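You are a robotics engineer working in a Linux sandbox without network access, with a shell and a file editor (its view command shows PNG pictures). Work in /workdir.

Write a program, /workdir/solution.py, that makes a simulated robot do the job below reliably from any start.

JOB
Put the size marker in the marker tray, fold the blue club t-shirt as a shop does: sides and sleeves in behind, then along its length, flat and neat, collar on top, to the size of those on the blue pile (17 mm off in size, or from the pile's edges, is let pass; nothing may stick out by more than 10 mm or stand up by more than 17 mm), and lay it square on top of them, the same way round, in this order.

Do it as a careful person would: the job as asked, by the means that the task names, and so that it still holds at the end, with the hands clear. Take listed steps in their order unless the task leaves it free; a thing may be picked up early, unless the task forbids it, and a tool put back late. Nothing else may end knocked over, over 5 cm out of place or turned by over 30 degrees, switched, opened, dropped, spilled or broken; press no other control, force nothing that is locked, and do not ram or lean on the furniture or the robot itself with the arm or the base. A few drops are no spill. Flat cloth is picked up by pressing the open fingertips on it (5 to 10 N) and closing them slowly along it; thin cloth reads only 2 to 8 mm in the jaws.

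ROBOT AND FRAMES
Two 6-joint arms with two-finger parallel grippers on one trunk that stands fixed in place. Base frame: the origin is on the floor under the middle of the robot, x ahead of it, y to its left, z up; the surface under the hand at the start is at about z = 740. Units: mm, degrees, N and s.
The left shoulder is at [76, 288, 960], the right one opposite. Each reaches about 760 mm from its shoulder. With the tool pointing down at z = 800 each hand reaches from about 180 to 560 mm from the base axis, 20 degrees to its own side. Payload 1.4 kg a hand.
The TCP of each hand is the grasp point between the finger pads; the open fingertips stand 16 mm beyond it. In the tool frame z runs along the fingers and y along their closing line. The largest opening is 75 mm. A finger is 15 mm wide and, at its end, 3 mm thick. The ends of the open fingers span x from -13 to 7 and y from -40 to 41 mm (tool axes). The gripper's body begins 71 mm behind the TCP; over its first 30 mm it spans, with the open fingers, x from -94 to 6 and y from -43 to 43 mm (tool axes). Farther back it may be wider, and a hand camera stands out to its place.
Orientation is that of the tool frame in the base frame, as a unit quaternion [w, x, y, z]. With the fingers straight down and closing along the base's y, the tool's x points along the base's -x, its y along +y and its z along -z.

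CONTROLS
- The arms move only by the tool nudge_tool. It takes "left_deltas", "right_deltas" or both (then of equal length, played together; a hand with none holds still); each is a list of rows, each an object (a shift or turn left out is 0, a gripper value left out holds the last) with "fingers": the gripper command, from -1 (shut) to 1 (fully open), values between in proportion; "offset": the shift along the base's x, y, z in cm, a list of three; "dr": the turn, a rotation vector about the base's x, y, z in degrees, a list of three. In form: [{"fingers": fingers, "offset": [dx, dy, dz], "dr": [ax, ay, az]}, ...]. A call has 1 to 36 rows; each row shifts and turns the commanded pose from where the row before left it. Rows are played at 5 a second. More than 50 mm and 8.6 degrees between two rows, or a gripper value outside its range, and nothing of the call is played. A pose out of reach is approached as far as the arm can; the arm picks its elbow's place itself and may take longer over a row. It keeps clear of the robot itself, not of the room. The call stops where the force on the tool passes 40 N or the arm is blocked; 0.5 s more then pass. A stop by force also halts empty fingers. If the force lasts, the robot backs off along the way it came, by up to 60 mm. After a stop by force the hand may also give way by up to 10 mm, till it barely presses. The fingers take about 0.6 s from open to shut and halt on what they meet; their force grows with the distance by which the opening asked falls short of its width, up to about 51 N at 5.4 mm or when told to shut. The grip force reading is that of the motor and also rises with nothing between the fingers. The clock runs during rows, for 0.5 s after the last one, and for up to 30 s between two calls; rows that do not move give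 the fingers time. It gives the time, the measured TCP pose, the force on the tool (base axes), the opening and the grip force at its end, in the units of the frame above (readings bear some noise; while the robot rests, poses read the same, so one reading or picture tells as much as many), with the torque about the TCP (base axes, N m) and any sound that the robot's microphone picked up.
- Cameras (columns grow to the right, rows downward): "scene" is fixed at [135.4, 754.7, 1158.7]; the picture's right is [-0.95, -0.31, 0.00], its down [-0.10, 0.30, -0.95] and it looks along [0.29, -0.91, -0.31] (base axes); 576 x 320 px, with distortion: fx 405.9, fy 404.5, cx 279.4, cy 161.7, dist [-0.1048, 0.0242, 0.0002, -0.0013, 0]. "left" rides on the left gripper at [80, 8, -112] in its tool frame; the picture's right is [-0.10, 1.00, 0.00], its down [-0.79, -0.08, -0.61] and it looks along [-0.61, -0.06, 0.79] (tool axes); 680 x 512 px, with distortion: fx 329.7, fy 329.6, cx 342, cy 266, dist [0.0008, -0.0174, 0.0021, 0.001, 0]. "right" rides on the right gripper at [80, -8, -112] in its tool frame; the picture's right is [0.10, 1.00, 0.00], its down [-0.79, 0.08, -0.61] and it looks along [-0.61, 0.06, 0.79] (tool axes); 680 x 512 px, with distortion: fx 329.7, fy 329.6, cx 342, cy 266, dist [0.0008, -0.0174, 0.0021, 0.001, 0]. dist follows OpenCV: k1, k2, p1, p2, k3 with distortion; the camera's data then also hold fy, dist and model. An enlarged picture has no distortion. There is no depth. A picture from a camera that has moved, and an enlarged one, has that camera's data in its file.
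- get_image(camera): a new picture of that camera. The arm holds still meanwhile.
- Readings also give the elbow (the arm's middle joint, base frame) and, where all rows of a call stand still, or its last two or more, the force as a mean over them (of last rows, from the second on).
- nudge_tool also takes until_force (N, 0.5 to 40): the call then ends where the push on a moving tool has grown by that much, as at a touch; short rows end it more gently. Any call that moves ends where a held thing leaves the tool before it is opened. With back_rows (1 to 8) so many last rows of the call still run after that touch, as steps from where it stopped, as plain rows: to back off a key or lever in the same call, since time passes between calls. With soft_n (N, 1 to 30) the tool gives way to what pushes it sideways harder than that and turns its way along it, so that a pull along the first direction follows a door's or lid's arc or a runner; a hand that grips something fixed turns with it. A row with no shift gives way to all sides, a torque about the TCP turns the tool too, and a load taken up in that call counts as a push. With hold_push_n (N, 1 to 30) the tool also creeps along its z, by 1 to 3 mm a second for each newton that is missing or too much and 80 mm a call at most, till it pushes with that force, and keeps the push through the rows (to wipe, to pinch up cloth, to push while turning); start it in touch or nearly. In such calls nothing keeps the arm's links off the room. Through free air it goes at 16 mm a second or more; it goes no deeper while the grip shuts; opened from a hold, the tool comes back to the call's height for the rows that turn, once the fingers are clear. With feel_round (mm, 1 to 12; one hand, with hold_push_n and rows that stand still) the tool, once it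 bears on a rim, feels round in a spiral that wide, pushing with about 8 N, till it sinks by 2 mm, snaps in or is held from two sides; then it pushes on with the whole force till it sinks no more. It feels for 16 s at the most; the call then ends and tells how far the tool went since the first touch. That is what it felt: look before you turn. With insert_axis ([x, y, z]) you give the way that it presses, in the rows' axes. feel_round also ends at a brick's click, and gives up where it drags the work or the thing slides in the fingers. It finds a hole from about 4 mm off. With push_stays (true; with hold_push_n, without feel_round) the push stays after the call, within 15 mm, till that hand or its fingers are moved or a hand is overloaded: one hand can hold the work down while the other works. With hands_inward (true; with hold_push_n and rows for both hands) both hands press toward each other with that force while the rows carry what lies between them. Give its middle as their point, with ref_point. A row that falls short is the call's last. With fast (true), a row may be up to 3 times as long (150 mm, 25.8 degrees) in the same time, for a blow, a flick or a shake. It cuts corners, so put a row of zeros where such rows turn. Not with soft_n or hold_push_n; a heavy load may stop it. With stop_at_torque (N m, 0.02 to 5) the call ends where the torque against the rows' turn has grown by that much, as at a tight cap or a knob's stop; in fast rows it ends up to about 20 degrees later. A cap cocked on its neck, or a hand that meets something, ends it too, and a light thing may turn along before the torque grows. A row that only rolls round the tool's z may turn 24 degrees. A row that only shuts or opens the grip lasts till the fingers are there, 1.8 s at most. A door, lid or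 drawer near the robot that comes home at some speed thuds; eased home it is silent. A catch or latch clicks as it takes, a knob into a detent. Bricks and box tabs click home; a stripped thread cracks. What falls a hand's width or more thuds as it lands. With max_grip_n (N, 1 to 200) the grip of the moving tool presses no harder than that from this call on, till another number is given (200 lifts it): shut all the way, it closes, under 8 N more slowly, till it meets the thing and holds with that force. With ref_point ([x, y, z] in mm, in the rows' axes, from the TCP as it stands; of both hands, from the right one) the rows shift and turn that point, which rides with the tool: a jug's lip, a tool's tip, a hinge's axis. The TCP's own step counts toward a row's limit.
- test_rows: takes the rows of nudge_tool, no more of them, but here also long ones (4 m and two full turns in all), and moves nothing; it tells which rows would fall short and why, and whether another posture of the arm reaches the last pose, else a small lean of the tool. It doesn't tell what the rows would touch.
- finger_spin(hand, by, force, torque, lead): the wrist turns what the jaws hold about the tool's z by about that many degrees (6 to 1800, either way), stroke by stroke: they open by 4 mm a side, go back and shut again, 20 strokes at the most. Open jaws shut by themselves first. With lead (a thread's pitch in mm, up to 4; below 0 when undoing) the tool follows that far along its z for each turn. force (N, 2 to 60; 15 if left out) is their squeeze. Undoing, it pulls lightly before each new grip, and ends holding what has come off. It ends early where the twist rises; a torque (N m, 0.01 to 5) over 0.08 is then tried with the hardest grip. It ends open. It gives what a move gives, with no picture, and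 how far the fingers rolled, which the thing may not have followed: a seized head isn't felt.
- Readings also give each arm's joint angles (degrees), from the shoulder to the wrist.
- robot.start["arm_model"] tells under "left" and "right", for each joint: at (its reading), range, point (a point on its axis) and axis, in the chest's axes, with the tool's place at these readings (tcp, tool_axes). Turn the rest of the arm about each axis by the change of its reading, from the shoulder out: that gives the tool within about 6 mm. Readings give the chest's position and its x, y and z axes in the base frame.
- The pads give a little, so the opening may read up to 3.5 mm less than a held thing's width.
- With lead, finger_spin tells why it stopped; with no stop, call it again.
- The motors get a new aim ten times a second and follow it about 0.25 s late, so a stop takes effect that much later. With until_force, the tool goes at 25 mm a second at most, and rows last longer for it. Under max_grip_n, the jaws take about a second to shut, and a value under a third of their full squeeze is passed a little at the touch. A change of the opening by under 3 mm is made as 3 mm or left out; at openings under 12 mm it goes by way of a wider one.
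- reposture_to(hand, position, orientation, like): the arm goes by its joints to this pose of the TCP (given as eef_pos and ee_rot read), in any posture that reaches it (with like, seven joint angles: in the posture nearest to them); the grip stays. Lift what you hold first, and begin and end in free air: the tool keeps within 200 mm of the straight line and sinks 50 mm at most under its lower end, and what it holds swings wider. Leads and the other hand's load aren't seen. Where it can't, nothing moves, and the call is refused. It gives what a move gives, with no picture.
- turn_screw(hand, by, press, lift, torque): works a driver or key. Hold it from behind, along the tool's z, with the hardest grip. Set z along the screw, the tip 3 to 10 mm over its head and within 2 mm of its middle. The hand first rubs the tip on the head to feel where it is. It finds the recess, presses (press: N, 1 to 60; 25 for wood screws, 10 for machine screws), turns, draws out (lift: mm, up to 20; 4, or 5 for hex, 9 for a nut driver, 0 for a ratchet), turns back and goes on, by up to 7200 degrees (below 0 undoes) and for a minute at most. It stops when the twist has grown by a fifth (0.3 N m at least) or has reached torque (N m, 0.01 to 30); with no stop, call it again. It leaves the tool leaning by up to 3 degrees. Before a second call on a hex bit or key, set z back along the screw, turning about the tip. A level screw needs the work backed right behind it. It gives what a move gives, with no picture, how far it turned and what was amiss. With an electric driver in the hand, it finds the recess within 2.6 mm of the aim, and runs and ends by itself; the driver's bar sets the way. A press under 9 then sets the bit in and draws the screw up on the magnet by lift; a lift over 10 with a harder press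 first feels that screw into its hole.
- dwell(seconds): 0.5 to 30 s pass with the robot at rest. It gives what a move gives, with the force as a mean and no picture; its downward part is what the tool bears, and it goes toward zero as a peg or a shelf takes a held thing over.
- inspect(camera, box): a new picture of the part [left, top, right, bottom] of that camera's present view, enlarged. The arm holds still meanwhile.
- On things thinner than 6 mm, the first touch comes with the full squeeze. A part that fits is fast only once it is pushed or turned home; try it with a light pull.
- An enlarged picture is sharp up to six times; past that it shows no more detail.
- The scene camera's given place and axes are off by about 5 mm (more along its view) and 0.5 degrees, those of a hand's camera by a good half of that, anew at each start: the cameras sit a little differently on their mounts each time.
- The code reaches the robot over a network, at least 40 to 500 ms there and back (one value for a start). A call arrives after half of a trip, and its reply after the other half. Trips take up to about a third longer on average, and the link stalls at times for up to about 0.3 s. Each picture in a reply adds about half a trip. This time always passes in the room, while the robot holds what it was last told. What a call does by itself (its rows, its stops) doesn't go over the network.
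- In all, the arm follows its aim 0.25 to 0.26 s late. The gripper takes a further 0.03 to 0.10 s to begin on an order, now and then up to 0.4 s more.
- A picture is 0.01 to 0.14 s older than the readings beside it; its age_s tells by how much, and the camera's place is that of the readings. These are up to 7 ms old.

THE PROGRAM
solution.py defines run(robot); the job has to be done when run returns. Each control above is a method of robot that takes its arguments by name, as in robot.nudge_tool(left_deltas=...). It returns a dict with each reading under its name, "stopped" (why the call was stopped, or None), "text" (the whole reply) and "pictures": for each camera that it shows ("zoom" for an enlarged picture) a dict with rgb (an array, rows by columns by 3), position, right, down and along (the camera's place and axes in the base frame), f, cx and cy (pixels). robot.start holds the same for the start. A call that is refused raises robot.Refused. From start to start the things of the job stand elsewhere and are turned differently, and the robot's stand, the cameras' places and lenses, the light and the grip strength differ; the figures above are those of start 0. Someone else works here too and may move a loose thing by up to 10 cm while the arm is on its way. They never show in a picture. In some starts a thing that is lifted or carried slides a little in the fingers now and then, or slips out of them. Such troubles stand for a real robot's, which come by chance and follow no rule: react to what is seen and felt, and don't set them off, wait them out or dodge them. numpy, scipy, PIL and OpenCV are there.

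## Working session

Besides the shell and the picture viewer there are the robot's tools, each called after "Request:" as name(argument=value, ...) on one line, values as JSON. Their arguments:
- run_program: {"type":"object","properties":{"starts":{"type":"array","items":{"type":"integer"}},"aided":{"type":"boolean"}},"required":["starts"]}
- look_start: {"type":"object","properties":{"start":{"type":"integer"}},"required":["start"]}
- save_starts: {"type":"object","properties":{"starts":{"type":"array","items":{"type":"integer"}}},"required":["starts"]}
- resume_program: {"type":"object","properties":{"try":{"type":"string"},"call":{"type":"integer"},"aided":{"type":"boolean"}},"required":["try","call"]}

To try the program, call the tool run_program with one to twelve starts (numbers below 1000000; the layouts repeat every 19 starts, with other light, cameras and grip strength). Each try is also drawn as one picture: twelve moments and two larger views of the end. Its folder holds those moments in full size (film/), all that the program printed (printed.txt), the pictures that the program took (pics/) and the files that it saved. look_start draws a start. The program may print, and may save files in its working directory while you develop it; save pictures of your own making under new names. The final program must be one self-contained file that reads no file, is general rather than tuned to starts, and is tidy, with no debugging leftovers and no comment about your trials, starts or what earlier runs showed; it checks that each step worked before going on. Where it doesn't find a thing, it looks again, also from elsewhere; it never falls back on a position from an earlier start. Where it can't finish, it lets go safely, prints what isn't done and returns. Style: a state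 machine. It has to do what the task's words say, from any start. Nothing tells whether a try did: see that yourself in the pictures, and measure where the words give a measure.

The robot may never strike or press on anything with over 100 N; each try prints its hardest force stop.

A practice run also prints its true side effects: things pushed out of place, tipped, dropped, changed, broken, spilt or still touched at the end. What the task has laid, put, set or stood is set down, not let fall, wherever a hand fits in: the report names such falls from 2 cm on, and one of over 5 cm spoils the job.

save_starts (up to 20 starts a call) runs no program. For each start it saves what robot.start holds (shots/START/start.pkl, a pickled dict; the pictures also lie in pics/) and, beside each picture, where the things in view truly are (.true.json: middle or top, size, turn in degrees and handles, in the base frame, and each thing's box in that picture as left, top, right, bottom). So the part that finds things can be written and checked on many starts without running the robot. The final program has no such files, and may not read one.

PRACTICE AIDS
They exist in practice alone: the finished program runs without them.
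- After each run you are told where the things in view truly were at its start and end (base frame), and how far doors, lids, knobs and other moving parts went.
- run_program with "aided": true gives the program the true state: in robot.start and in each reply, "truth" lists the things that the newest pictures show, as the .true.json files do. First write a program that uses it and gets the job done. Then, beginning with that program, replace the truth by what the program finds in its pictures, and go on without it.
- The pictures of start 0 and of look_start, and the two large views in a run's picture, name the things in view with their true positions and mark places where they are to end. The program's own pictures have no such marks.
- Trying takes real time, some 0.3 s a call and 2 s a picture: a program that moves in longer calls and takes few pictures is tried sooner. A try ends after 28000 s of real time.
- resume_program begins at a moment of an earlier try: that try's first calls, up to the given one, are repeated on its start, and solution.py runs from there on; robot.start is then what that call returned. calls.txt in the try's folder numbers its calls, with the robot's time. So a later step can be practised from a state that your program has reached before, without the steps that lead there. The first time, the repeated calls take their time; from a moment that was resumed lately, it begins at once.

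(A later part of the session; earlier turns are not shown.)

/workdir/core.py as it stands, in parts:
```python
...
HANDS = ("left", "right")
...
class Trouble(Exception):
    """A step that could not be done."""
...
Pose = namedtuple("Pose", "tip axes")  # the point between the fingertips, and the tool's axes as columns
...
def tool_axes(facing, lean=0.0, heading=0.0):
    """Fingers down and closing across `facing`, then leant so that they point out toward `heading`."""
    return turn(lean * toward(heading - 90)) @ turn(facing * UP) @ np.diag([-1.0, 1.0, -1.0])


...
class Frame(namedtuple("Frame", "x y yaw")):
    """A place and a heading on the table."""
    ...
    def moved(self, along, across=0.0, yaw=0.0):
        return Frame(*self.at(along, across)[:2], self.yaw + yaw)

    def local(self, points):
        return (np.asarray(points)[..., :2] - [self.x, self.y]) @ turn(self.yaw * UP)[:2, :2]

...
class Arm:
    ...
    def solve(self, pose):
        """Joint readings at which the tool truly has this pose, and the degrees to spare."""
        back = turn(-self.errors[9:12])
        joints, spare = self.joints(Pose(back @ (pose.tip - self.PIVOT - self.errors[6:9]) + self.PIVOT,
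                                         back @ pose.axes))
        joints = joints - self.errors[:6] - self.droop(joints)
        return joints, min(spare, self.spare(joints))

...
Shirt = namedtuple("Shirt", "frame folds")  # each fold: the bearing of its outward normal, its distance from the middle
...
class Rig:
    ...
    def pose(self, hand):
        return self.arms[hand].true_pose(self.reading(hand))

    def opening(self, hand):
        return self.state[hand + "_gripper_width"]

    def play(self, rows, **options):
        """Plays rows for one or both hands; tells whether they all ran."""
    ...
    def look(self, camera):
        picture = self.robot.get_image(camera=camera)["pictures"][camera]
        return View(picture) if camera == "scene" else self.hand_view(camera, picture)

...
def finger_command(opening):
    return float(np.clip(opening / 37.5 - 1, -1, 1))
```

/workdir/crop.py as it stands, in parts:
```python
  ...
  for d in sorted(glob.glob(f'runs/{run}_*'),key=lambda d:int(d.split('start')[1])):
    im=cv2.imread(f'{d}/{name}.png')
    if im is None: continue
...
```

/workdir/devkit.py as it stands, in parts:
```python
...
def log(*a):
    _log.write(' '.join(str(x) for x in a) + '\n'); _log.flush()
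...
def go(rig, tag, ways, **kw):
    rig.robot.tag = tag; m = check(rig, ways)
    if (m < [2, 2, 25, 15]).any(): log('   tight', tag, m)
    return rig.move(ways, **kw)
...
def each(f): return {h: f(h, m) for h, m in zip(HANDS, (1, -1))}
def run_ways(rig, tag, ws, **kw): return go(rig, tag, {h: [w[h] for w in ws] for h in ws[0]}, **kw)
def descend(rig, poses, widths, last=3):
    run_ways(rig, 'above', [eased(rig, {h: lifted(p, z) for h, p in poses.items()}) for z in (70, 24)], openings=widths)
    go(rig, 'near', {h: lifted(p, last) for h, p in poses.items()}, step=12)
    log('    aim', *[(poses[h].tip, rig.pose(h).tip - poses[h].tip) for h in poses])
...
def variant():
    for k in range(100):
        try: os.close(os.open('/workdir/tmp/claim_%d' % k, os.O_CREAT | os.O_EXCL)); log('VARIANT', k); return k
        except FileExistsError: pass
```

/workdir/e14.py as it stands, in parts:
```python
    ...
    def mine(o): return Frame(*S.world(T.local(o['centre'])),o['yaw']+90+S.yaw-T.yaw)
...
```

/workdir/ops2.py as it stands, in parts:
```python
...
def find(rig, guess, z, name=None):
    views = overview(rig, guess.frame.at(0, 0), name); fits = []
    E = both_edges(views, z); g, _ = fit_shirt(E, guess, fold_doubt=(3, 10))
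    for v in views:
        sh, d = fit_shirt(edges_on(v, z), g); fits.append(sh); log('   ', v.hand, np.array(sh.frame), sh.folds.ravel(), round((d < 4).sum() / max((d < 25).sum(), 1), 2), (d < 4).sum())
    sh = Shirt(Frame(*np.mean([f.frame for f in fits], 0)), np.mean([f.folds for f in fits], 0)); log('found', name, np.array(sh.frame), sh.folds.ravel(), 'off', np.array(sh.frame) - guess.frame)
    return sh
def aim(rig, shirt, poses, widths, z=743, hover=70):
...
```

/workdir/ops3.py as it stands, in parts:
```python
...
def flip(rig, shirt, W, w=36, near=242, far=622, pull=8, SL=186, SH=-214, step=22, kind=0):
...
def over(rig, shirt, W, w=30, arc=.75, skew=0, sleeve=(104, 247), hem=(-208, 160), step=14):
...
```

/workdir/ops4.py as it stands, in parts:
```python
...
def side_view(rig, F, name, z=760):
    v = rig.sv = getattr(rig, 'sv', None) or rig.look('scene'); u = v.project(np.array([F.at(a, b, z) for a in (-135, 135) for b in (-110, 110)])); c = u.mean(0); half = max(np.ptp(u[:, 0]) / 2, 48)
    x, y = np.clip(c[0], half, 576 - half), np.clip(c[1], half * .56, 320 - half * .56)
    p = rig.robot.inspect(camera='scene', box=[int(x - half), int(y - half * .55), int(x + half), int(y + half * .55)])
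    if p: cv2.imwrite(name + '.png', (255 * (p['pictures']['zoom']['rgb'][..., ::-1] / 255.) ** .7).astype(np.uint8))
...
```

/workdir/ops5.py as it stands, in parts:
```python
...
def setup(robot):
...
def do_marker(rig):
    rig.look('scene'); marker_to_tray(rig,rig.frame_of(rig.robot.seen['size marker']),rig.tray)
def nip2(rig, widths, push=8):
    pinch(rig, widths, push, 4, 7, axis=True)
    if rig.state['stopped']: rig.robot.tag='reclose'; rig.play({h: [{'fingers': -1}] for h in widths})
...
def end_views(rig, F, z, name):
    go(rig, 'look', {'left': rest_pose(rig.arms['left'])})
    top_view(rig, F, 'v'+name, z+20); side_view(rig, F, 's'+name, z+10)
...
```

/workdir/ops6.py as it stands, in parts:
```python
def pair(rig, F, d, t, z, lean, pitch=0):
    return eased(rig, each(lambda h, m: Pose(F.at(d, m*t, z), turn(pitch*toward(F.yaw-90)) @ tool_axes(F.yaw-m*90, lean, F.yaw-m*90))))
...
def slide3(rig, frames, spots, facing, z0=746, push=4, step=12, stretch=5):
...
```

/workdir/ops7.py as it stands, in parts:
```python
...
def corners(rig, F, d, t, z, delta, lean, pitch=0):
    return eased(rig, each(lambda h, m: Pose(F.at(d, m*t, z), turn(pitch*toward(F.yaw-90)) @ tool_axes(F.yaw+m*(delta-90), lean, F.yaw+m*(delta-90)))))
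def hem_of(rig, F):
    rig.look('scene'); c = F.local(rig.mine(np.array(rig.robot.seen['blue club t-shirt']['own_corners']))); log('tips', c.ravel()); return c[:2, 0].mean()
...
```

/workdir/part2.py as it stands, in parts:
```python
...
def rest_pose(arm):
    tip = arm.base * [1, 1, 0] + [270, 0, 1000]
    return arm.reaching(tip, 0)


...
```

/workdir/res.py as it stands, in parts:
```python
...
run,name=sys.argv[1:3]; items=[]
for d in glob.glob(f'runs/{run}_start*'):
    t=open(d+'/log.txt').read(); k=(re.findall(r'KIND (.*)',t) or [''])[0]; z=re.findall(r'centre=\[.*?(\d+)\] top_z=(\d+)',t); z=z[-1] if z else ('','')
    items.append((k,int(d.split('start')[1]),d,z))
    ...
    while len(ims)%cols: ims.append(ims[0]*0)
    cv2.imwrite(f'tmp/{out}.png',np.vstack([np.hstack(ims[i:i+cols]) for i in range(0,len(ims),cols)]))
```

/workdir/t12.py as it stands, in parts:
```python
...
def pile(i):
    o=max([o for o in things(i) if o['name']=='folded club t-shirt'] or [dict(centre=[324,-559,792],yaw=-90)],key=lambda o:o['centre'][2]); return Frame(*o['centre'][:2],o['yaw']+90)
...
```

View /workdir/tmp/a.png

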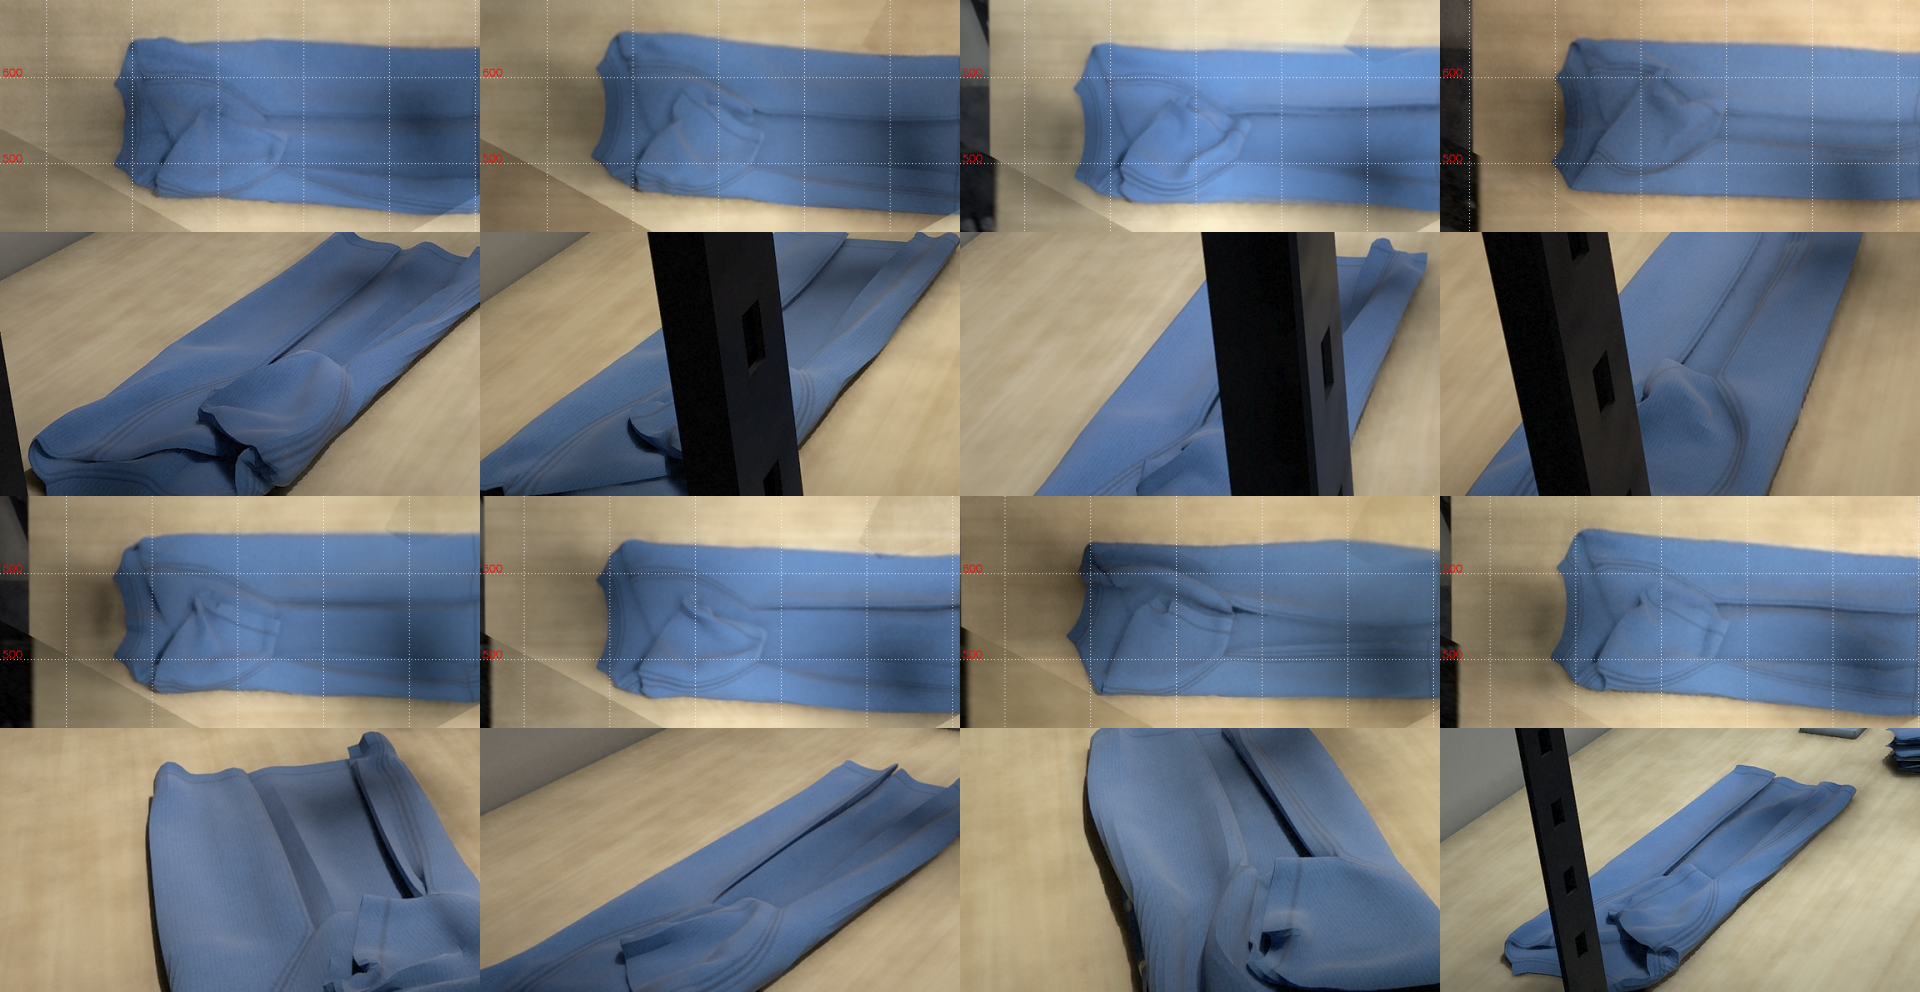

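```bash
cd /workdir && cat > ops8.py <<'E'
def mid_line(shirt, s):
    ts = [(w - s*np.cos(np.radians(a)))/np.sin(np.radians(a)) for a, w in shirt.folds[:2]]
    return shirt.frame.moved(s, np.mean(ts), sum(a for a, w in shirt.folds[:2])/2), np.ptp(ts)/2
def neck_in(rig, F):
    rig.look('scene'); n = F.local(rig.mine(rig.robot.seen['blue club t-shirt']['neck'])); log('neck', n); return n
def hem_over(rig, shirt, delta=30, a=16, b=26, w=44, push=7, land=200, step=18, short=8):
    F, half = mid_line(shirt, -226+a); F = F.moved(0, 0, 180); t = half-b; W = {h: w for h in HANDS}
    lean = next(l for l in range(26, 60, 2) if all(rig.arms[h].solve(Pose(F.at(0, m*t, 760), tool_axes(F.yaw+m*(delta-90), l, F.yaw+m*(delta-90))))[1] > 7 for h, m in zip(HANDS, (1, -1)))); log('lean', lean)
    aim(rig, shirt, corners(rig, F, -short*np.sin(np.radians(delta)), t+short*np.cos(np.radians(delta)), 752, delta, lean), W, 748); nip2(rig, W, push)
    l, r = rig.pose('left').tip, rig.pose('right').tip; log('span', 2*t, np.linalg.norm(l-r), F.local([l, r]).ravel())
    if min(rig.opening(h) for h in HANDS) < 1.3: raise Trouble('missed')
    t = np.linalg.norm(l-r)/2+2; mid = F.local((l+r)/2)[1]; F = F.moved(0, mid)
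    def at(d, z, k=0, p=1.5): return corners(rig, F, d, t+p, 743+z, delta*(1-k*.5), lean+k*(28-lean))
    run_ways(rig, 'lift', [at(-6, 30), at(-30, 110), at(-60, 185, .3)], step=step)
    n = neck_in(rig, F)[0]; side_view(rig, F.moved(-150), 's4a', 800)
    if not -400 < n < -200: n = -320
    e = n+211-land+12; R = 185; xf = e+R
    run_ways(rig, 'fold', [at(xf-R*np.sin(k), 20+(R-20)*np.cos(k)*q, 1) for k, q in zip(np.radians([30, 55, 75]), (.97, .95, .95))]+[at(e, 26, 1, 0)], step=step)
    rig.robot.tag = 'open'; rig.play(each(lambda h, m: [{'fingers': finger_command(28)}] * 2))
    run_ways(rig, 'off', [at(e-18, 38, 1, 2), at(e-22, 100, 1, 12)], step=15)
    n = neck_in(rig, F); hem_of(rig, F.moved(*n))
    return F.moved(n[0]+211-113)
def flip_carry(rig, F, pile, s=196, inset=20, w=52, half=92, push=9, L=None):
    xp = 113-s; t = half-inset; L = L or s-w/2+8; top = 802; x0 = -102
    def at(G, d, z, pitch, t): return pair(rig, G, d, t, z, 22, pitch)
    descend(rig, at(F, xp, 762, 0, t+4), {h: w for h in HANDS}); nip2(rig, {h: w for h in HANDS}, push)
    l, r = rig.pose('left').tip, rig.pose('right').tip; log('span', 2*t, np.linalg.norm(l-r), F.local([l, r]).ravel()); t = np.linalg.norm(l-r)/2+2
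    run_ways(rig, 'lift', [at(F, xp+4, 780, 4, t), at(F, xp+45, 870, 15, t), at(F, xp+60, 745+L, 25, t), at(F, xp+40, top+L+35, 30, t)], step=18); rig.look('scene'); side_view(rig, F.moved(-40), 's5a', 900)
    run_ways(rig, 'over', [at(pile, x0, top+L+35, 35, t), at(pile, x0, top+L+8, 35, t)], step=18); rig.look('scene'); end = L-114
    run_ways(rig, 'lay', [at(pile, x0+L*np.sin(a)*k, top+18+(L-14)*np.cos(a)*k, 35*np.cos(a), t) for a, k in zip(np.radians([20, 45, 70]), (.97, .95, .95))]+[at(pile, end, top+20, 0, t-2)], step=14)
    rig.robot.tag = 'open'; rig.play(each(lambda h, m: [{'fingers': finger_command(34)}] * 2))
    run_ways(rig, 'off', [at(pile, end+14, top+34, 0, t), at(pile, end+22, top+60, 0, t+3), at(pile, end+10, top+110, 0, t+10)], step=15)
def down_strip(rig, W=122, SL=174, total=184, **kw):
    go(rig,'rest',{h:rest_pose(rig.arms[h]) for h in HANDS})
    goal=Frame(max(450,rig.edge+265),min(max(rig.pile.y+95+290,80),rig.left_edge-270),90)
    slide3(rig,[rig.S,goal],{'left':np.array((150,100)),'right':np.array((-170,-110))},{'left':-40,'right':-20},743,stretch=8)
    sh=find(rig,Shirt(goal._replace(yaw=85),[]),743,'v1')
    sh=flip(rig,sh,W,SL=SL,kind=0,near=242,far=630); sh=Shirt(sh.frame.moved(0,-24),[(-90,W-36)])
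    sh=find(rig,sh,747,'v2')
    sh=over(rig,sh,total+10-sh.folds[0][1],skew=sh.folds[0][0]+90,**kw)
    sh=find(rig,sh,749,'v3'); side_view(rig,sh.frame.moved(80),'s3')
    return sh
E
cat > e19.py <<'E'
def run(robot):
    V=variant(); rig=setup(robot)
    o=[dict(arc=.7),dict(arc=.7,sleeve=(85,232)),dict(arc=.7,sleeve=(104,247),hem=(-200,160),step=20)][V%3]; delta=[30,45][V//3%2]; s,ins=[(196,20),(182,28)][V%2]; log('KIND',f'o{V%3} d{delta} s{s}')
    do_marker(rig)
    sh=down_strip(rig,**o)
    goal=Frame(max(190,rig.edge-15)+227,25,181)
    slide3(rig,[sh.frame,goal],{'left':np.array((120,10)),'right':np.array((-120,20))},{'left':-130,'right':-112},750)
    sh=find(rig,Shirt(goal._replace(yaw=176),sh.folds),749,'v4')
    F=hem_over(rig,sh,delta)
    end_views(rig,F,740,'5')
    go(rig,'rest',{h:rest_pose(rig.arms[h]) for h in HANDS})
    flip_carry(rig,F,rig.pile,s,ins,half=mid_line(sh,180)[1])
    end_views(rig,rig.pile,802,'6')
E
./mk.sh ops2.py ops3.py ops4.py ops5.py ops6.py ops7.py ops8.py e19.py && for v in 0 3; do python3 fake.py 7,4,2 $v; grep -E "===|tight|check|lean" tmp/dry/log.txt; done; rm -f tmp/claim_*
```

```text
=== layout 7
   check [ 13.3  12.2 203.1  52.9]
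   tight lift [  6.4  -5.1 197.2  87.9]
   tight lay [  6.7   0.  196.3 164.4]
   check [20.  10.1 92.8 58.3]
lean 40
   tight look [   7.1 -117.6  274.4  149.7]
=== layout 4
   tight carry [  7.1   1.7 435.  122.8]
   check [ 11.3  10.2 237.7  96.8]
   tight lift [  7.9  -1.6 197.6 111. ]
   check [20.5 11.7 97.4 77.2]
lean 46
   tight look [   7.1 -146.8  277.3  168.2]
=== layout 2
   tight near [ 11.7  43.1 166.5   2. ]
   check [ 15.7  12.7 180.7   1.8]
   tight lift [  7.3  -2.4 197.6  84.5]
   check [21.1 10.2 92.8 58.3]
lean 40
   tight look [  7.1 -69.9 272.2 140.9]
   tight over [ 24.8  10.2  17.8 137.3]
   tight lay [  6.   16.8  15.2 135. ]
   tight off [  6.   25.6  18.5 154.1]
=== layout 7
   check [ 13.3  12.2 203.1  52.9]
   tight lift [  6.4  -5.1 197.2  87.9]
   tight lay [  6.7   0.  196.3 164.4]
   check [20.  10.1 92.8 58.3]
lean 34
   tight look [   7.1 -117.6  273.5  140.5]
=== layout 4
   tight carry [  7.1   1.7 435.  122.8]
   check [ 11.3  10.2 237.7  96.8]
   tight lift [  7.9  -1.6 197.6 111. ]
   check [20.5 11.7 97.4 77.2]
lean 40
   tight look [   7.1 -146.8  276.7  158.5]
   tight over [  6.    5.9  19.7 150.4]
   tight lay [  6.    6.   22.3 154.2]
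=== layout 2
   tight near [ 11.7  43.1 166.5   2. ]
   check [ 15.7  12.7 180.7   1.8]
   tight lift [  7.3  -2.4 197.6  84.5]
   check [21.1 10.2 92.8 58.3]
lean 34
   tight look [  7.1 -69.9 272.1 132.1]
   tight over [ 24.8  11.3  13.3 116. ]
   tight lay [ 13.5  15.4  12.9 121.2]
   tight off [  6.   25.4  13.8 146.6]
```

Request:
run_program(starts=[0,2,3,4,9,12,17,18], aided=true)

```text
start 0: the program ran to its end; ended at 196 s after 92 calls; force stops 0; side effects: none; picture: runs/023_start0/film.png
truly, at the start (base frame, mm): size marker middle [284.0, -279.0, 812.0], turned -88.0 degrees; tray top [555.0, -275.0, 744.0], turned -90.0 degrees; blue club t-shirt middle [505.0, 131.0, 742.0], its own corners (two of the hem, then the upper outer ends) [[273.0, 297.0, 742.0], [274.0, -36.0, 742.0], [621.0, -121.0, 743.0], [619.0, 384.0, 743.0]], the middle of its top edge [708.0, 132.0, 742.0], 100% lying open; folded club t-shirt middle [330.0, -278.0, 792.0], turned -88.0 degrees; folded club t-shirt middle [337.0, -271.0, 771.0], turned -87.0 degrees; folded club t-shirt middle [331.0, -279.0, 750.0], turned -90.0 degrees; marker tray middle [555.0, -275.0, 748.0], turned -90.0 degrees
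truly, at the end (base frame, mm): size marker middle [554.0, -274.0, 754.0], turned 180.0 degrees; tray top [555.0, -275.0, 744.0], turned -90.0 degrees; blue club t-shirt middle [330.0, -218.0, 811.0], its own corners (two of the hem, then the upper outer ends) [[379.0, -256.0, 828.0], [376.0, -305.0, 840.0], [229.0, -165.0, 781.0], [288.0, -180.0, 791.0]], the middle of its top edge [231.0, -171.0, 747.0], 25% lying open; folded club t-shirt middle [331.0, -278.0, 792.0], turned -88.0 degrees; folded club t-shirt middle [338.0, -271.0, 771.0], turned -87.0 degrees; folded club t-shirt middle [332.0, -279.0, 750.0], turned -90.0 degrees; marker tray middle [555.0, -275.0, 748.0], turned -90.0 degrees

start 2: the program ran to its end; ended at 194 s after 101 calls; force stops 0; side effects: none; picture: runs/023_start2/film.png
truly, at the start (base frame, mm): size marker middle [253.0, -257.0, 812.0], turned -92.0 degrees; tray top [505.0, -275.0, 744.0], turned -90.0 degrees; blue club t-shirt middle [412.0, 132.0, 742.0], its own corners (two of the hem, then the upper outer ends) [[180.0, 298.0, 742.0], [181.0, -35.0, 742.0], [528.0, -120.0, 743.0], [526.0, 385.0, 743.0]], the middle of its top edge [615.0, 133.0, 742.0], 100% lying open; folded club t-shirt middle [299.0, -260.0, 792.0], turned -92.0 degrees; folded club t-shirt middle [304.0, -256.0, 771.0], turned -91.0 degrees; folded club t-shirt middle [298.0, -264.0, 750.0], turned -94.0 degrees; marker tray middle [505.0, -275.0, 748.0], turned -90.0 degrees
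truly, at the end (base frame, mm): size marker middle [507.0, -275.0, 754.0], turned -180.0 degrees; tray top [505.0, -275.0, 744.0], turned -90.0 degrees; blue club t-shirt middle [281.0, -119.0, 774.0], its own corners (two of the hem, then the upper outer ends) [[217.0, -64.0, 771.0], [186.0, -144.0, 776.0], [275.0, -101.0, 770.0], [281.0, -156.0, 804.0]], the middle of its top edge [223.0, -191.0, 807.0], 20% lying open; folded club t-shirt middle [299.0, -260.0, 792.0], turned -92.0 degrees; folded club t-shirt middle [304.0, -256.0, 771.0], turned -91.0 degrees; folded club t-shirt middle [298.0, -264.0, 750.0], turned -94.0 degrees; marker tray middle [505.0, -275.0, 748.0], turned -90.0 degrees

start 3: the program ran to its end; ended at 197 s after 100 calls; force stops 0; side effects: none; picture: runs/023_start3/film.png
truly, at the start (base frame, mm): size marker middle [292.0, -254.0, 812.0], turned -92.0 degrees; tray top [555.0, -325.0, 744.0], turned -90.0 degrees; blue club t-shirt middle [484.0, 123.0, 742.0], its own corners (two of the hem, then the upper outer ends) [[275.0, 318.0, 742.0], [234.0, -13.0, 742.0], [566.0, -141.0, 743.0], [629.0, 359.0, 743.0]], the middle of its top edge [685.0, 98.0, 742.0], 100% lying open; folded club t-shirt middle [337.0, -256.0, 792.0], turned -92.0 degrees; folded club t-shirt middle [343.0, -252.0, 771.0], turned -90.0 degrees; folded club t-shirt middle [337.0, -260.0, 750.0], turned -93.0 degrees; marker tray middle [555.0, -325.0, 748.0], turned -90.0 degrees
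truly, at the end (base frame, mm): size marker middle [555.0, -320.0, 754.0], turned -180.0 degrees; tray top [555.0, -325.0, 744.0], turned -90.0 degrees; blue club t-shirt middle [353.0, -268.0, 822.0], its own corners (two of the hem, then the upper outer ends) [[342.0, -159.0, 819.0], [390.0, -327.0, 864.0], [359.0, -239.0, 830.0], [348.0, -290.0, 831.0]], the middle of its top edge [344.0, -321.0, 848.0], 23% lying open; folded club t-shirt middle [339.0, -256.0, 792.0], turned -92.0 degrees; folded club t-shirt middle [344.0, -251.0, 771.0], turned -90.0 degrees; folded club t-shirt middle [338.0, -260.0, 750.0], turned -93.0 degrees; marker tray middle [555.0, -325.0, 748.0], turned -90.0 degrees

start 4: the program ran to its end; ended at 193 s after 91 calls; force stops 0; side effects: none; picture: runs/023_start4/film.png
truly, at the start (base frame, mm): size marker middle [328.0, -300.0, 812.0], turned -87.0 degrees; tray top [605.0, -375.0, 744.0], turned -90.0 degrees; blue club t-shirt middle [513.0, 96.0, 742.0], its own corners (two of the hem, then the upper outer ends) [[259.0, 225.0, 742.0], [309.0, -104.0, 742.0], [665.0, -136.0, 743.0], [588.0, 363.0, 743.0]], the middle of its top edge [714.0, 127.0, 742.0], 100% lying open; folded club t-shirt middle [373.0, -299.0, 792.0], turned -87.0 degrees; folded club t-shirt middle [381.0, -291.0, 771.0], turned -86.0 degrees; folded club t-shirt middle [376.0, -300.0, 750.0], turned -89.0 degrees; marker tray middle [605.0, -375.0, 748.0], turned -90.0 degrees
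truly, at the end (base frame, mm): size marker middle [609.0, -375.0, 754.0], turned 1.0 degrees; tray top [605.0, -375.0, 744.0], turned -90.0 degrees; blue club t-shirt middle [402.0, -310.0, 821.0], its own corners (two of the hem, then the upper outer ends) [[406.0, -242.0, 839.0], [418.0, -337.0, 857.0], [403.0, -287.0, 827.0], [404.0, -328.0, 824.0]], the middle of its top edge [375.0, -384.0, 832.0], 26% lying open; folded club t-shirt middle [373.0, -299.0, 792.0], turned -87.0 degrees; folded club t-shirt middle [381.0, -291.0, 771.0], turned -86.0 degrees; folded club t-shirt middle [376.0, -300.0, 750.0], turned -89.0 degrees; marker tray middle [605.0, -375.0, 748.0], turned -90.0 degrees

start 9: the program ran to its end; ended at 192 s after 92 calls; force stops 0; side effects: none; picture: runs/023_start9/film.png
truly, at the start (base frame, mm): size marker middle [297.0, -262.0, 812.0], turned -86.0 degrees; tray top [555.0, -325.0, 744.0], turned -90.0 degrees; blue club t-shirt middle [500.0, 104.0, 742.0], its own corners (two of the hem, then the upper outer ends) [[292.0, 299.0, 742.0], [249.0, -31.0, 742.0], [581.0, -161.0, 743.0], [647.0, 339.0, 743.0]], the middle of its top edge [701.0, 78.0, 742.0], 100% lying open; folded club t-shirt middle [342.0, -259.0, 792.0], turned -85.0 degrees; folded club t-shirt middle [349.0, -250.0, 771.0], turned -84.0 degrees; folded club t-shirt middle [344.0, -258.0, 750.0], turned -87.0 degrees; marker tray middle [555.0, -325.0, 748.0], turned -90.0 degrees
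truly, at the end (base frame, mm): size marker middle [557.0, -324.0, 754.0], turned -180.0 degrees; tray top [555.0, -325.0, 744.0], turned -90.0 degrees; blue club t-shirt middle [311.0, -208.0, 808.0], its own corners (two of the hem, then the upper outer ends) [[454.0, -224.0, 825.0], [460.0, -287.0, 830.0], [210.0, -204.0, 759.0], [254.0, -166.0, 806.0]], the middle of its top edge [228.0, -145.0, 756.0], 32% lying open; folded club t-shirt middle [343.0, -259.0, 792.0], turned -85.0 degrees; folded club t-shirt middle [349.0, -250.0, 771.0], turned -84.0 degrees; folded club t-shirt middle [345.0, -258.0, 750.0], turned -87.0 degrees; marker tray middle [555.0, -325.0, 748.0], turned -90.0 degrees

start 12: the program ran to its end; ended at 204 s after 92 calls; force stops 0; side effects: none; picture: runs/023_start12/film.png
truly, at the start (base frame, mm): size marker middle [303.0, -279.0, 812.0], turned -105.0 degrees; tray top [555.0, -325.0, 744.0], turned -90.0 degrees; blue club t-shirt middle [525.0, 110.0, 742.0], its own corners (two of the hem, then the upper outer ends) [[274.0, 245.0, 742.0], [317.0, -86.0, 742.0], [672.0, -126.0, 743.0], [606.0, 375.0, 743.0]], the middle of its top edge [726.0, 136.0, 742.0], 100% lying open; folded club t-shirt middle [346.0, -291.0, 792.0], turned -105.0 degrees; folded club t-shirt middle [352.0, -293.0, 771.0], turned -104.0 degrees; folded club t-shirt middle [344.0, -296.0, 750.0], turned -106.0 degrees; marker tray middle [555.0, -325.0, 748.0], turned -90.0 degrees
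truly, at the end (base frame, mm): size marker middle [557.0, -323.0, 754.0], turned -180.0 degrees; tray top [555.0, -325.0, 744.0], turned -90.0 degrees; blue club t-shirt middle [403.0, -298.0, 827.0], its own corners (two of the hem, then the upper outer ends) [[352.0, -237.0, 804.0], [337.0, -345.0, 817.0], [414.0, -279.0, 816.0], [386.0, -330.0, 826.0]], the middle of its top edge [362.0, -306.0, 836.0], 16% lying open; folded club t-shirt middle [346.0, -291.0, 792.0], turned -105.0 degrees; folded club t-shirt middle [352.0, -293.0, 771.0], turned -104.0 degrees; folded club t-shirt middle [344.0, -296.0, 750.0], turned -106.0 degrees; marker tray middle [555.0, -325.0, 748.0], turned -90.0 degrees

start 17: the program ran to its end; ended at 188 s after 91 calls; force stops 0; side effects: none; picture: runs/023_start17/film.png
truly, at the start (base frame, mm): size marker middle [289.0, -290.0, 812.0], turned -82.0 degrees; tray top [555.0, -325.0, 744.0], turned -90.0 degrees; blue club t-shirt middle [470.0, 109.0, 742.0], its own corners (two of the hem, then the upper outer ends) [[211.0, 228.0, 742.0], [274.0, -98.0, 742.0], [631.0, -117.0, 743.0], [534.0, 378.0, 743.0]], the middle of its top edge [669.0, 148.0, 742.0], 100% lying open; folded club t-shirt middle [334.0, -285.0, 792.0], turned -82.0 degrees; folded club t-shirt middle [340.0, -274.0, 771.0], turned -81.0 degrees; folded club t-shirt middle [336.0, -282.0, 750.0], turned -84.0 degrees; marker tray middle [555.0, -325.0, 748.0], turned -90.0 degrees
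truly, at the end (base frame, mm): size marker middle [559.0, -325.0, 754.0], turned 1.0 degrees; tray top [555.0, -325.0, 744.0], turned -90.0 degrees; blue club t-shirt middle [389.0, -275.0, 827.0], its own corners (two of the hem, then the upper outer ends) [[344.0, -250.0, 831.0], [352.0, -358.0, 847.0], [410.0, -260.0, 814.0], [402.0, -312.0, 821.0]], the middle of its top edge [369.0, -279.0, 835.0], 16% lying open; folded club t-shirt middle [334.0, -285.0, 792.0], turned -82.0 degrees; folded club t-shirt middle [341.0, -274.0, 771.0], turned -81.0 degrees; folded club t-shirt middle [336.0, -282.0, 750.0], turned -84.0 degrees; marker tray middle [555.0, -325.0, 748.0], turned -90.0 degrees

start 18: the program ran to its end; ended at 188 s after 91 calls; force stops 0; side effects: none; picture: runs/023_start18/film.png
truly, at the start (base frame, mm): size marker middle [301.0, -294.0, 812.0], turned -78.0 degrees; tray top [555.0, -325.0, 744.0], turned -90.0 degrees; blue club t-shirt middle [471.0, 100.0, 742.0], its own corners (two of the hem, then the upper outer ends) [[226.0, 246.0, 742.0], [255.0, -86.0, 742.0], [608.0, -141.0, 743.0], [563.0, 362.0, 743.0]], the middle of its top edge [673.0, 118.0, 742.0], 100% lying open; folded club t-shirt middle [346.0, -286.0, 792.0], turned -78.0 degrees; folded club t-shirt middle [351.0, -275.0, 771.0], turned -77.0 degrees; folded club t-shirt middle [348.0, -282.0, 750.0], turned -80.0 degrees; marker tray middle [555.0, -325.0, 748.0], turned -90.0 degrees
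truly, at the end (base frame, mm): size marker middle [555.0, -326.0, 754.0], turned 1.0 degrees; tray top [555.0, -325.0, 744.0], turned -90.0 degrees; blue club t-shirt middle [368.0, -301.0, 822.0], its own corners (two of the hem, then the upper outer ends) [[354.0, -259.0, 827.0], [360.0, -345.0, 838.0], [371.0, -307.0, 808.0], [372.0, -320.0, 821.0]], the middle of its top edge [353.0, -368.0, 830.0], 23% lying open; folded club t-shirt middle [346.0, -286.0, 792.0], turned -78.0 degrees; folded club t-shirt middle [351.0, -275.0, 771.0], turned -77.0 degrees; folded club t-shirt middle [348.0, -282.0, 750.0], turned -80.0 degrees; marker tray middle [555.0, -325.0, 748.0], turned -90.0 degrees
```

```bash
cd /workdir && cat > multi.py <<'E'
# multi.py run out cols name...: labelled sheet of several saved views
import sys,glob,re,cv2,numpy as np
run,out,cols=sys.argv[1],sys.argv[2],int(sys.argv[3]); items=[]; W=int(__import__('os').environ.get('W',1600))//cols; rows=[]
for d in glob.glob(f'runs/{run}_start*'):
    t=open(d+'/log.txt').read(); items.append(((re.findall(r'KIND (.*)',t) or [''])[0],int(d.split('start')[1]),d))
items.sort()
for name in sys.argv[4:]:
    ims=[]
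    for k,s,d in items:
        f=f'{d}/{name}.png'; im=cv2.imread(f) if glob.glob(f) else None
        if im is not None and im.shape[1]==700: im=im[40:440] if name in('v2','v3') else im[:600,100:600]
        ims.append((im,f'{s} {k}'))
    H=max([int(W*i.shape[0]/i.shape[1]) for i,_ in ims if i is not None]+[10]); L=[]
    for im,lab in ims:
        im=np.zeros((H,W,3),np.uint8) if im is None else cv2.resize(im,(W,H),interpolation=cv2.INTER_AREA)
        cv2.putText(im,lab,(4,H-6),0,.5,(0,255,0),1); L.append(im)
    L+=[L[0]*0]*(-len(L)%cols); rows+=[np.hstack(L[i:i+cols]) for i in range(0,len(L),cols)]
cv2.imwrite(f'tmp/{out}.png',np.vstack(rows))
E
python3 multi.py 023 a 4 v3 s3 s4a; python3 multi.py 023 b 4 v5 s5;  for s in 0 2 3 4 9 12 17 18; do grep -E "^(KIND|tips|neck|span|found v[23]|MISS)" runs/023_start$s/log.txt | sed 's/off \[.*//; s/\([0-9]\.[0-9]\)[0-9]*/\1/g' | tr '\n' ' ' | tr -s ' ' | cut -c1-400; echo; done
```

```text
KIND o0 d30 s196 found v2 [573. 113.9 85.4] [-87.4 78.4] found v3 [571.8 106. 86.8] [-90.6 71.2 91.1 110.7] span 116.6 112.0 [ 3. 55.6 -9.5 -55.7] neck [-378.7 -14. ] neck [-378.7 -13. ] tips [ 14.4 37.2 -11.8 -15.2 81.5 34.2 79.5 -33.8] span 142.3 132.5 [-70.8 66.6 -70.6 -65.9] 

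KIND o0 d45 s182 found v2 [566. 125.9 85.7] [-87.1 88.3] MISSED found v3 [559.9 123.5 86.7] [-90.9 83.1 89.8 90.3] span 111.0 103.9 [ 4.4 52.2 -1.6 -51.5] neck [-389.1 -19.9] neck [-388.1 -19.9] tips [ 12.2 48.5 -13. -0.5 76.8 62.8 74. -26.3] span 116.8 110.7 [-69.5 55.3 -64.7 -55.2] 

KIND o0 d30 s196 found v2 [573.5 130.2 84.7] [-87.5 78.2] MISSED found v3 [574.1 120.4 85.6] [-90.7 69.3 90.5 117.2] span 130.4 123.1 [ -1.1 62.2 -12.3 -60.4] neck [-380.3 -13.2] neck [-380.3 -12.2] tips [-48.9 57. -26.8 -39.5 78.6 27.5 81.3 -36.6] span 148.4 138.2 [-73.6 68.6 -68.4 -69.4] 

KIND o2 d30 s196 found v2 [581.5 89.7 88.5] [-88.9 69.1] found v3 [588.4 86.7 89.9] [-89.8 60.9 89.1 132.4] span 128.8 127.1 [ 0.7 61.5 -9.1 -65.3] neck [-383.2 5.7] neck [-382.2 5.7] tips [ 13.3 41.6 -18.2 -45.8 84.9 4.4 80.1 -49.8] span 154.5 143.7 [-69.6 73.1 -69.2 -70.7] 

KIND o1 d45 s196 found v2 [566. 129.3 85.5] [-88. 83.9] found v3 [551.3 126.9 86.8] [-91. 92.3 89.7 93. ] span 120.6 113.7 [ -0.7 54.6 -4.2 -59. ] neck [-386.6 -8.2] neck [-385.5 -10.1] tips [ 12.3 39.6 -4.7 -29.2 106.6 33.7 76.5 -32.7] span 145.2 139.0 [-71.3 71.6 -70.1 -67.4] 

KIND o1 d30 s182 found v2 [565.7 103.8 85.9] [-88.1 84.7] found v3 [556.5 98.3 88.5] [-91.5 84.3 90.2 96.3] span 107.1 108.3 [ -0.8 50.8 -1.3 -57.6] neck [-383.4 -9. ] neck [-381.3 -9.9] tips [-24.9 33.6 -49.9 -37.9 98.4 31.6 76.4 -22.7] span 128.2 118.5 [-61.4 60.3 -59.6 -58.2] 

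KIND o2 d45 s182 found v2 [577.1 109.1 84.2] [-86.8 73.2] found v3 [587.6 109. 85.7] [-89.6 58.3 90.8 122.8] span 122.6 117.5 [ 15.7 58.4 -7.6 -56.7] neck [-391.9 -6.3] neck [-391.7 -10.3] tips [-26.7 47.6 -36.6 -44.1 83.6 26.8 72. -33. ] span 128.5 121.5 [-62.5 60.9 -60.8 -60.6] 

KIND o1 d30 s182 found v2 [571.6 96.4 84.7] [-88. 79.3] found v3 [566.3 97.1 86.7] [-90.2 79.1 89. 104.5] span 121.0 125.2 [ -3.5 58.5 -10.4 -66.6] neck [-376.7 -9.7] neck [-375.7 -10.6] tips [ 10.3 50.6 -35. -38. 104.7 8.7 76.4 -23.9] span 128.5 119.5 [-65.7 61.2 -58.5 -58.1] 
```

View /workdir/tmp/a.png

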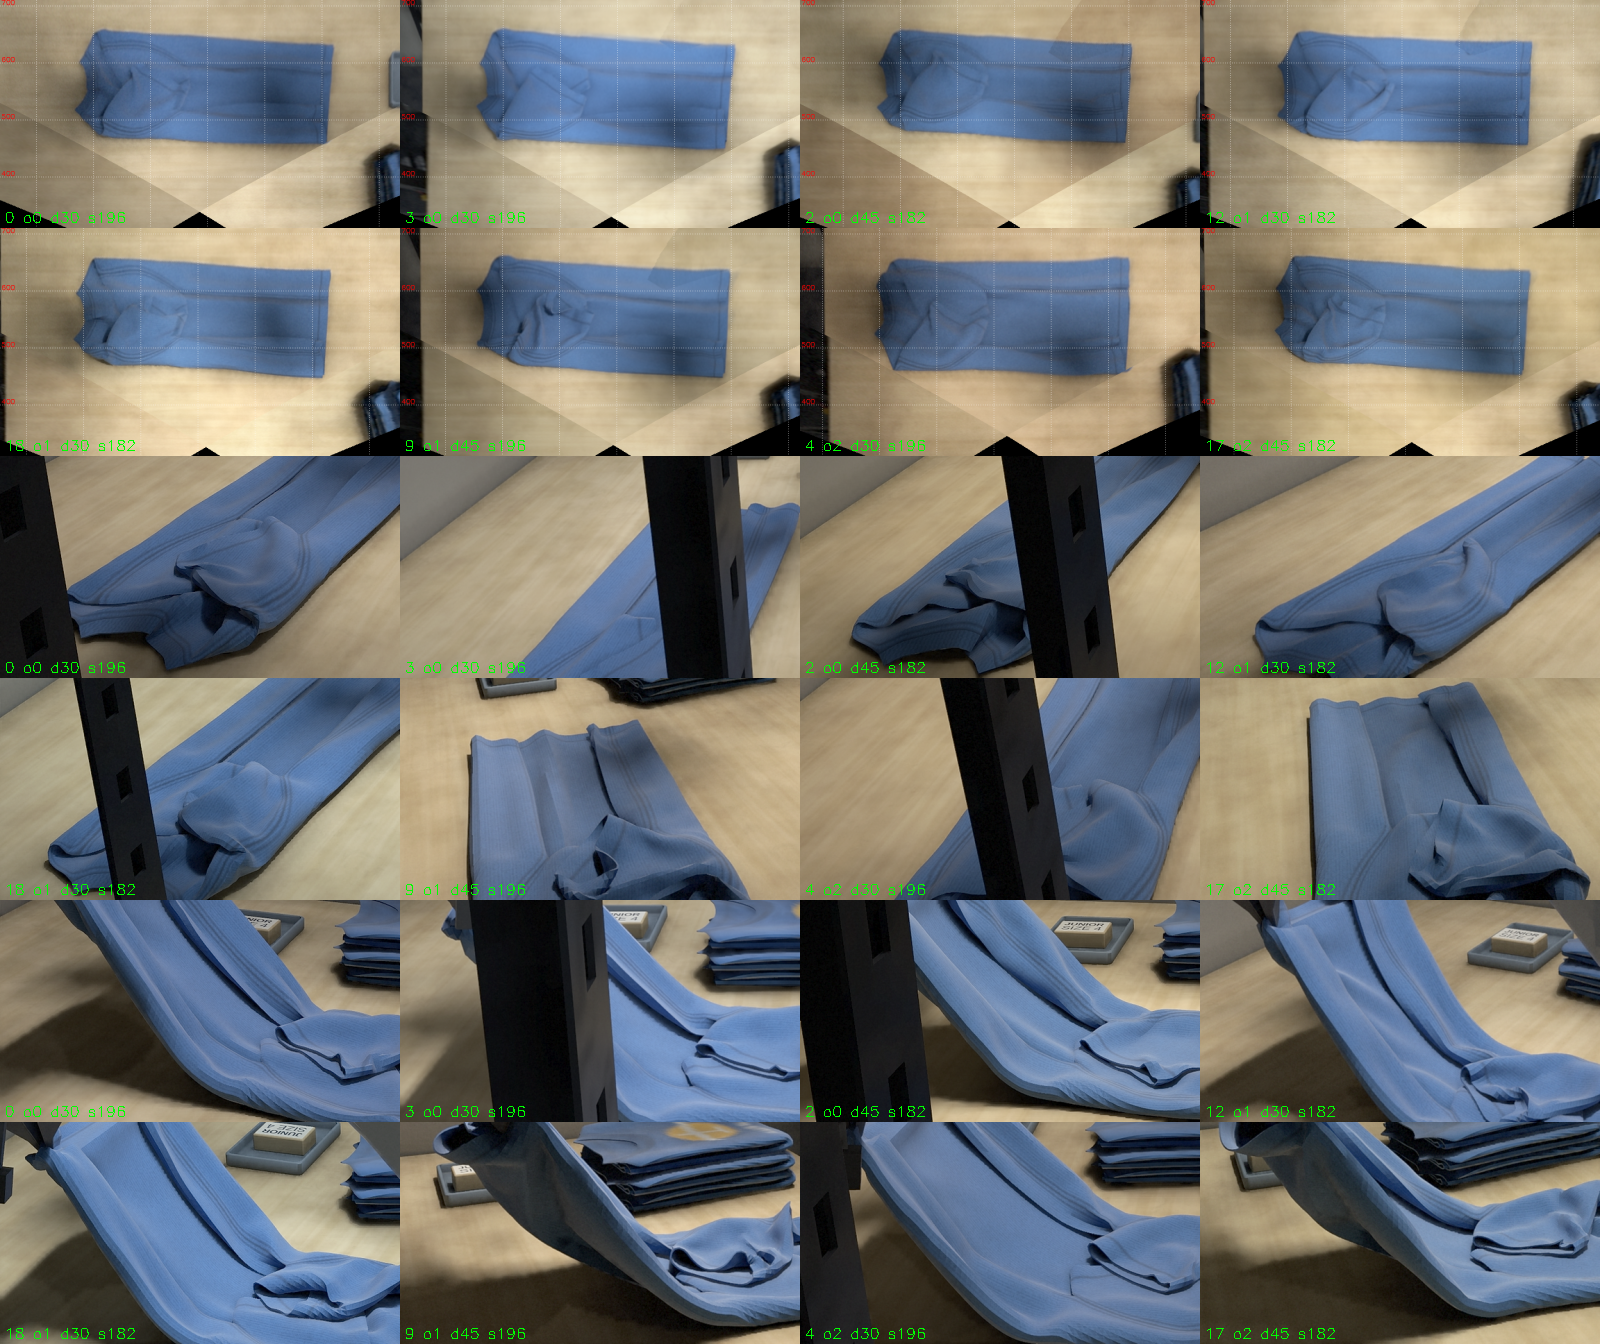

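View /workdir/tmp/b.png

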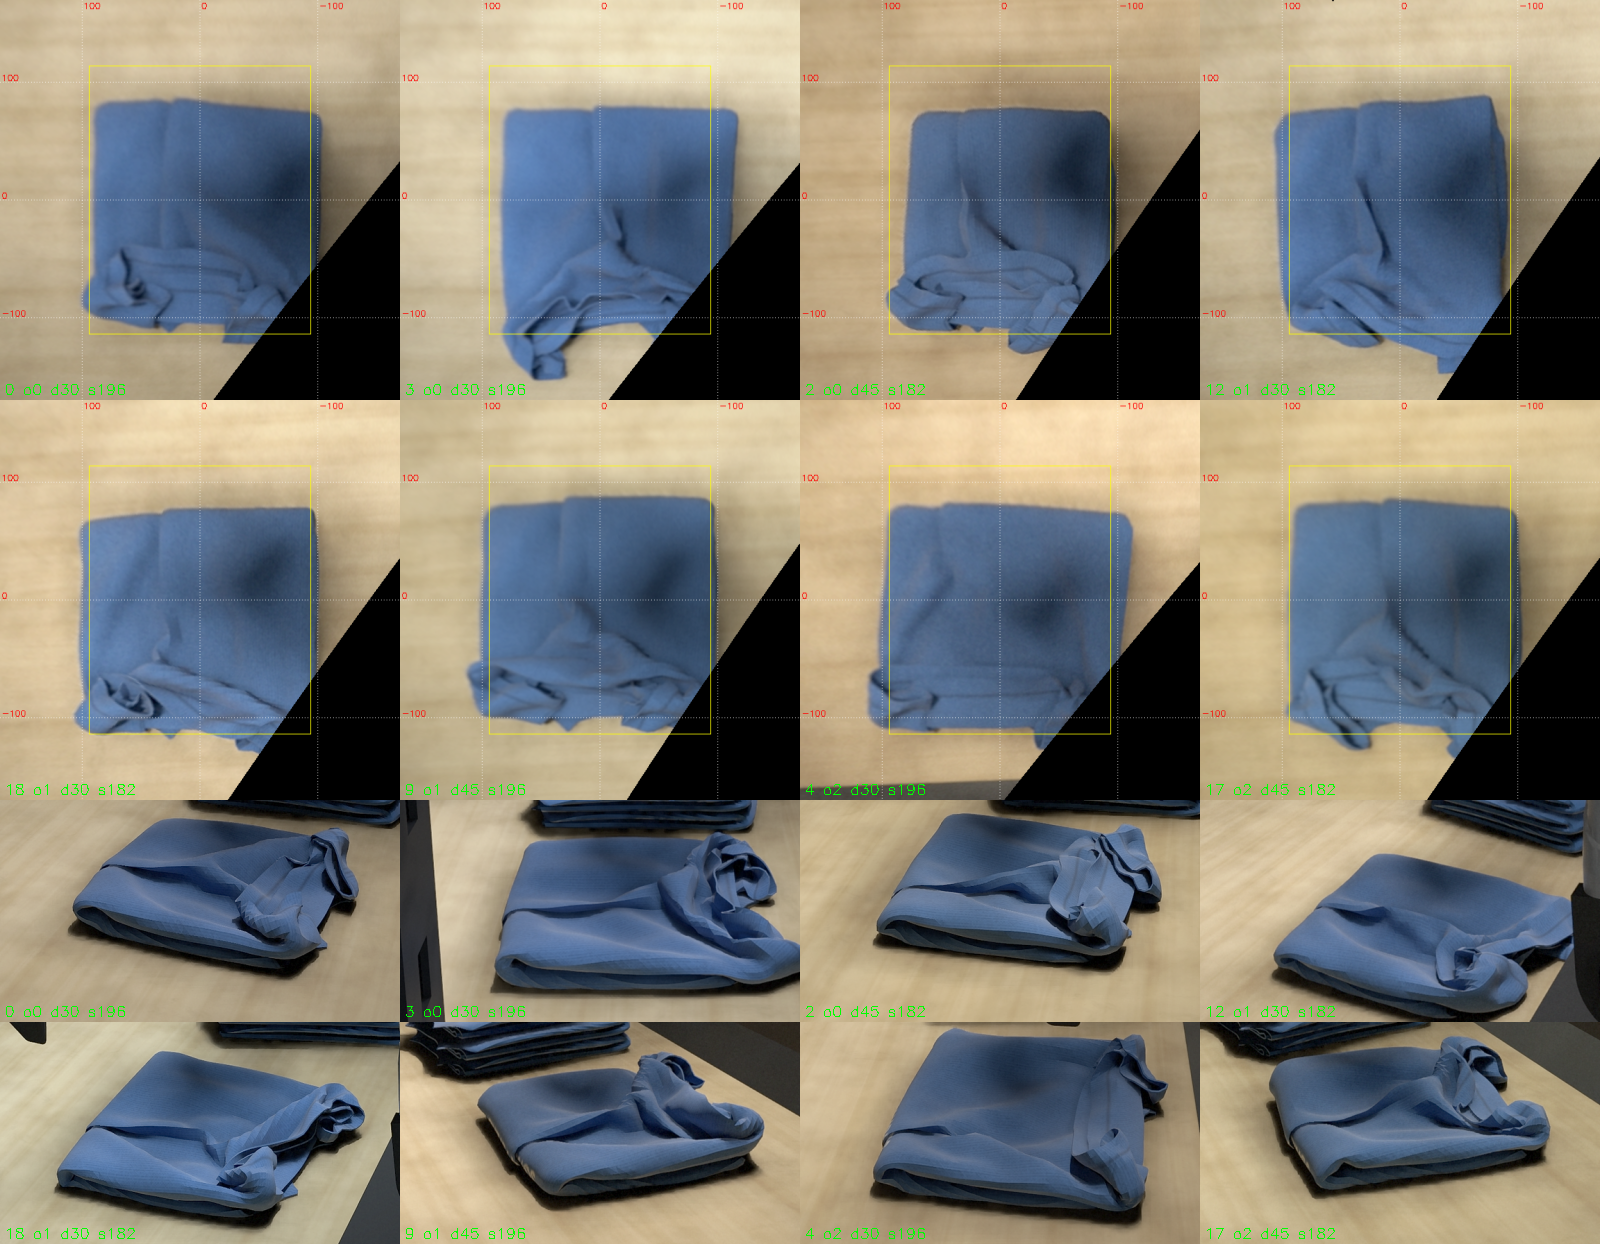

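```bash
cd /workdir && python3 multi.py 023 a 4 s5a s6; W=1500 python3 multi.py 020 b 6 v5 s5
```

```text
(no output)
```

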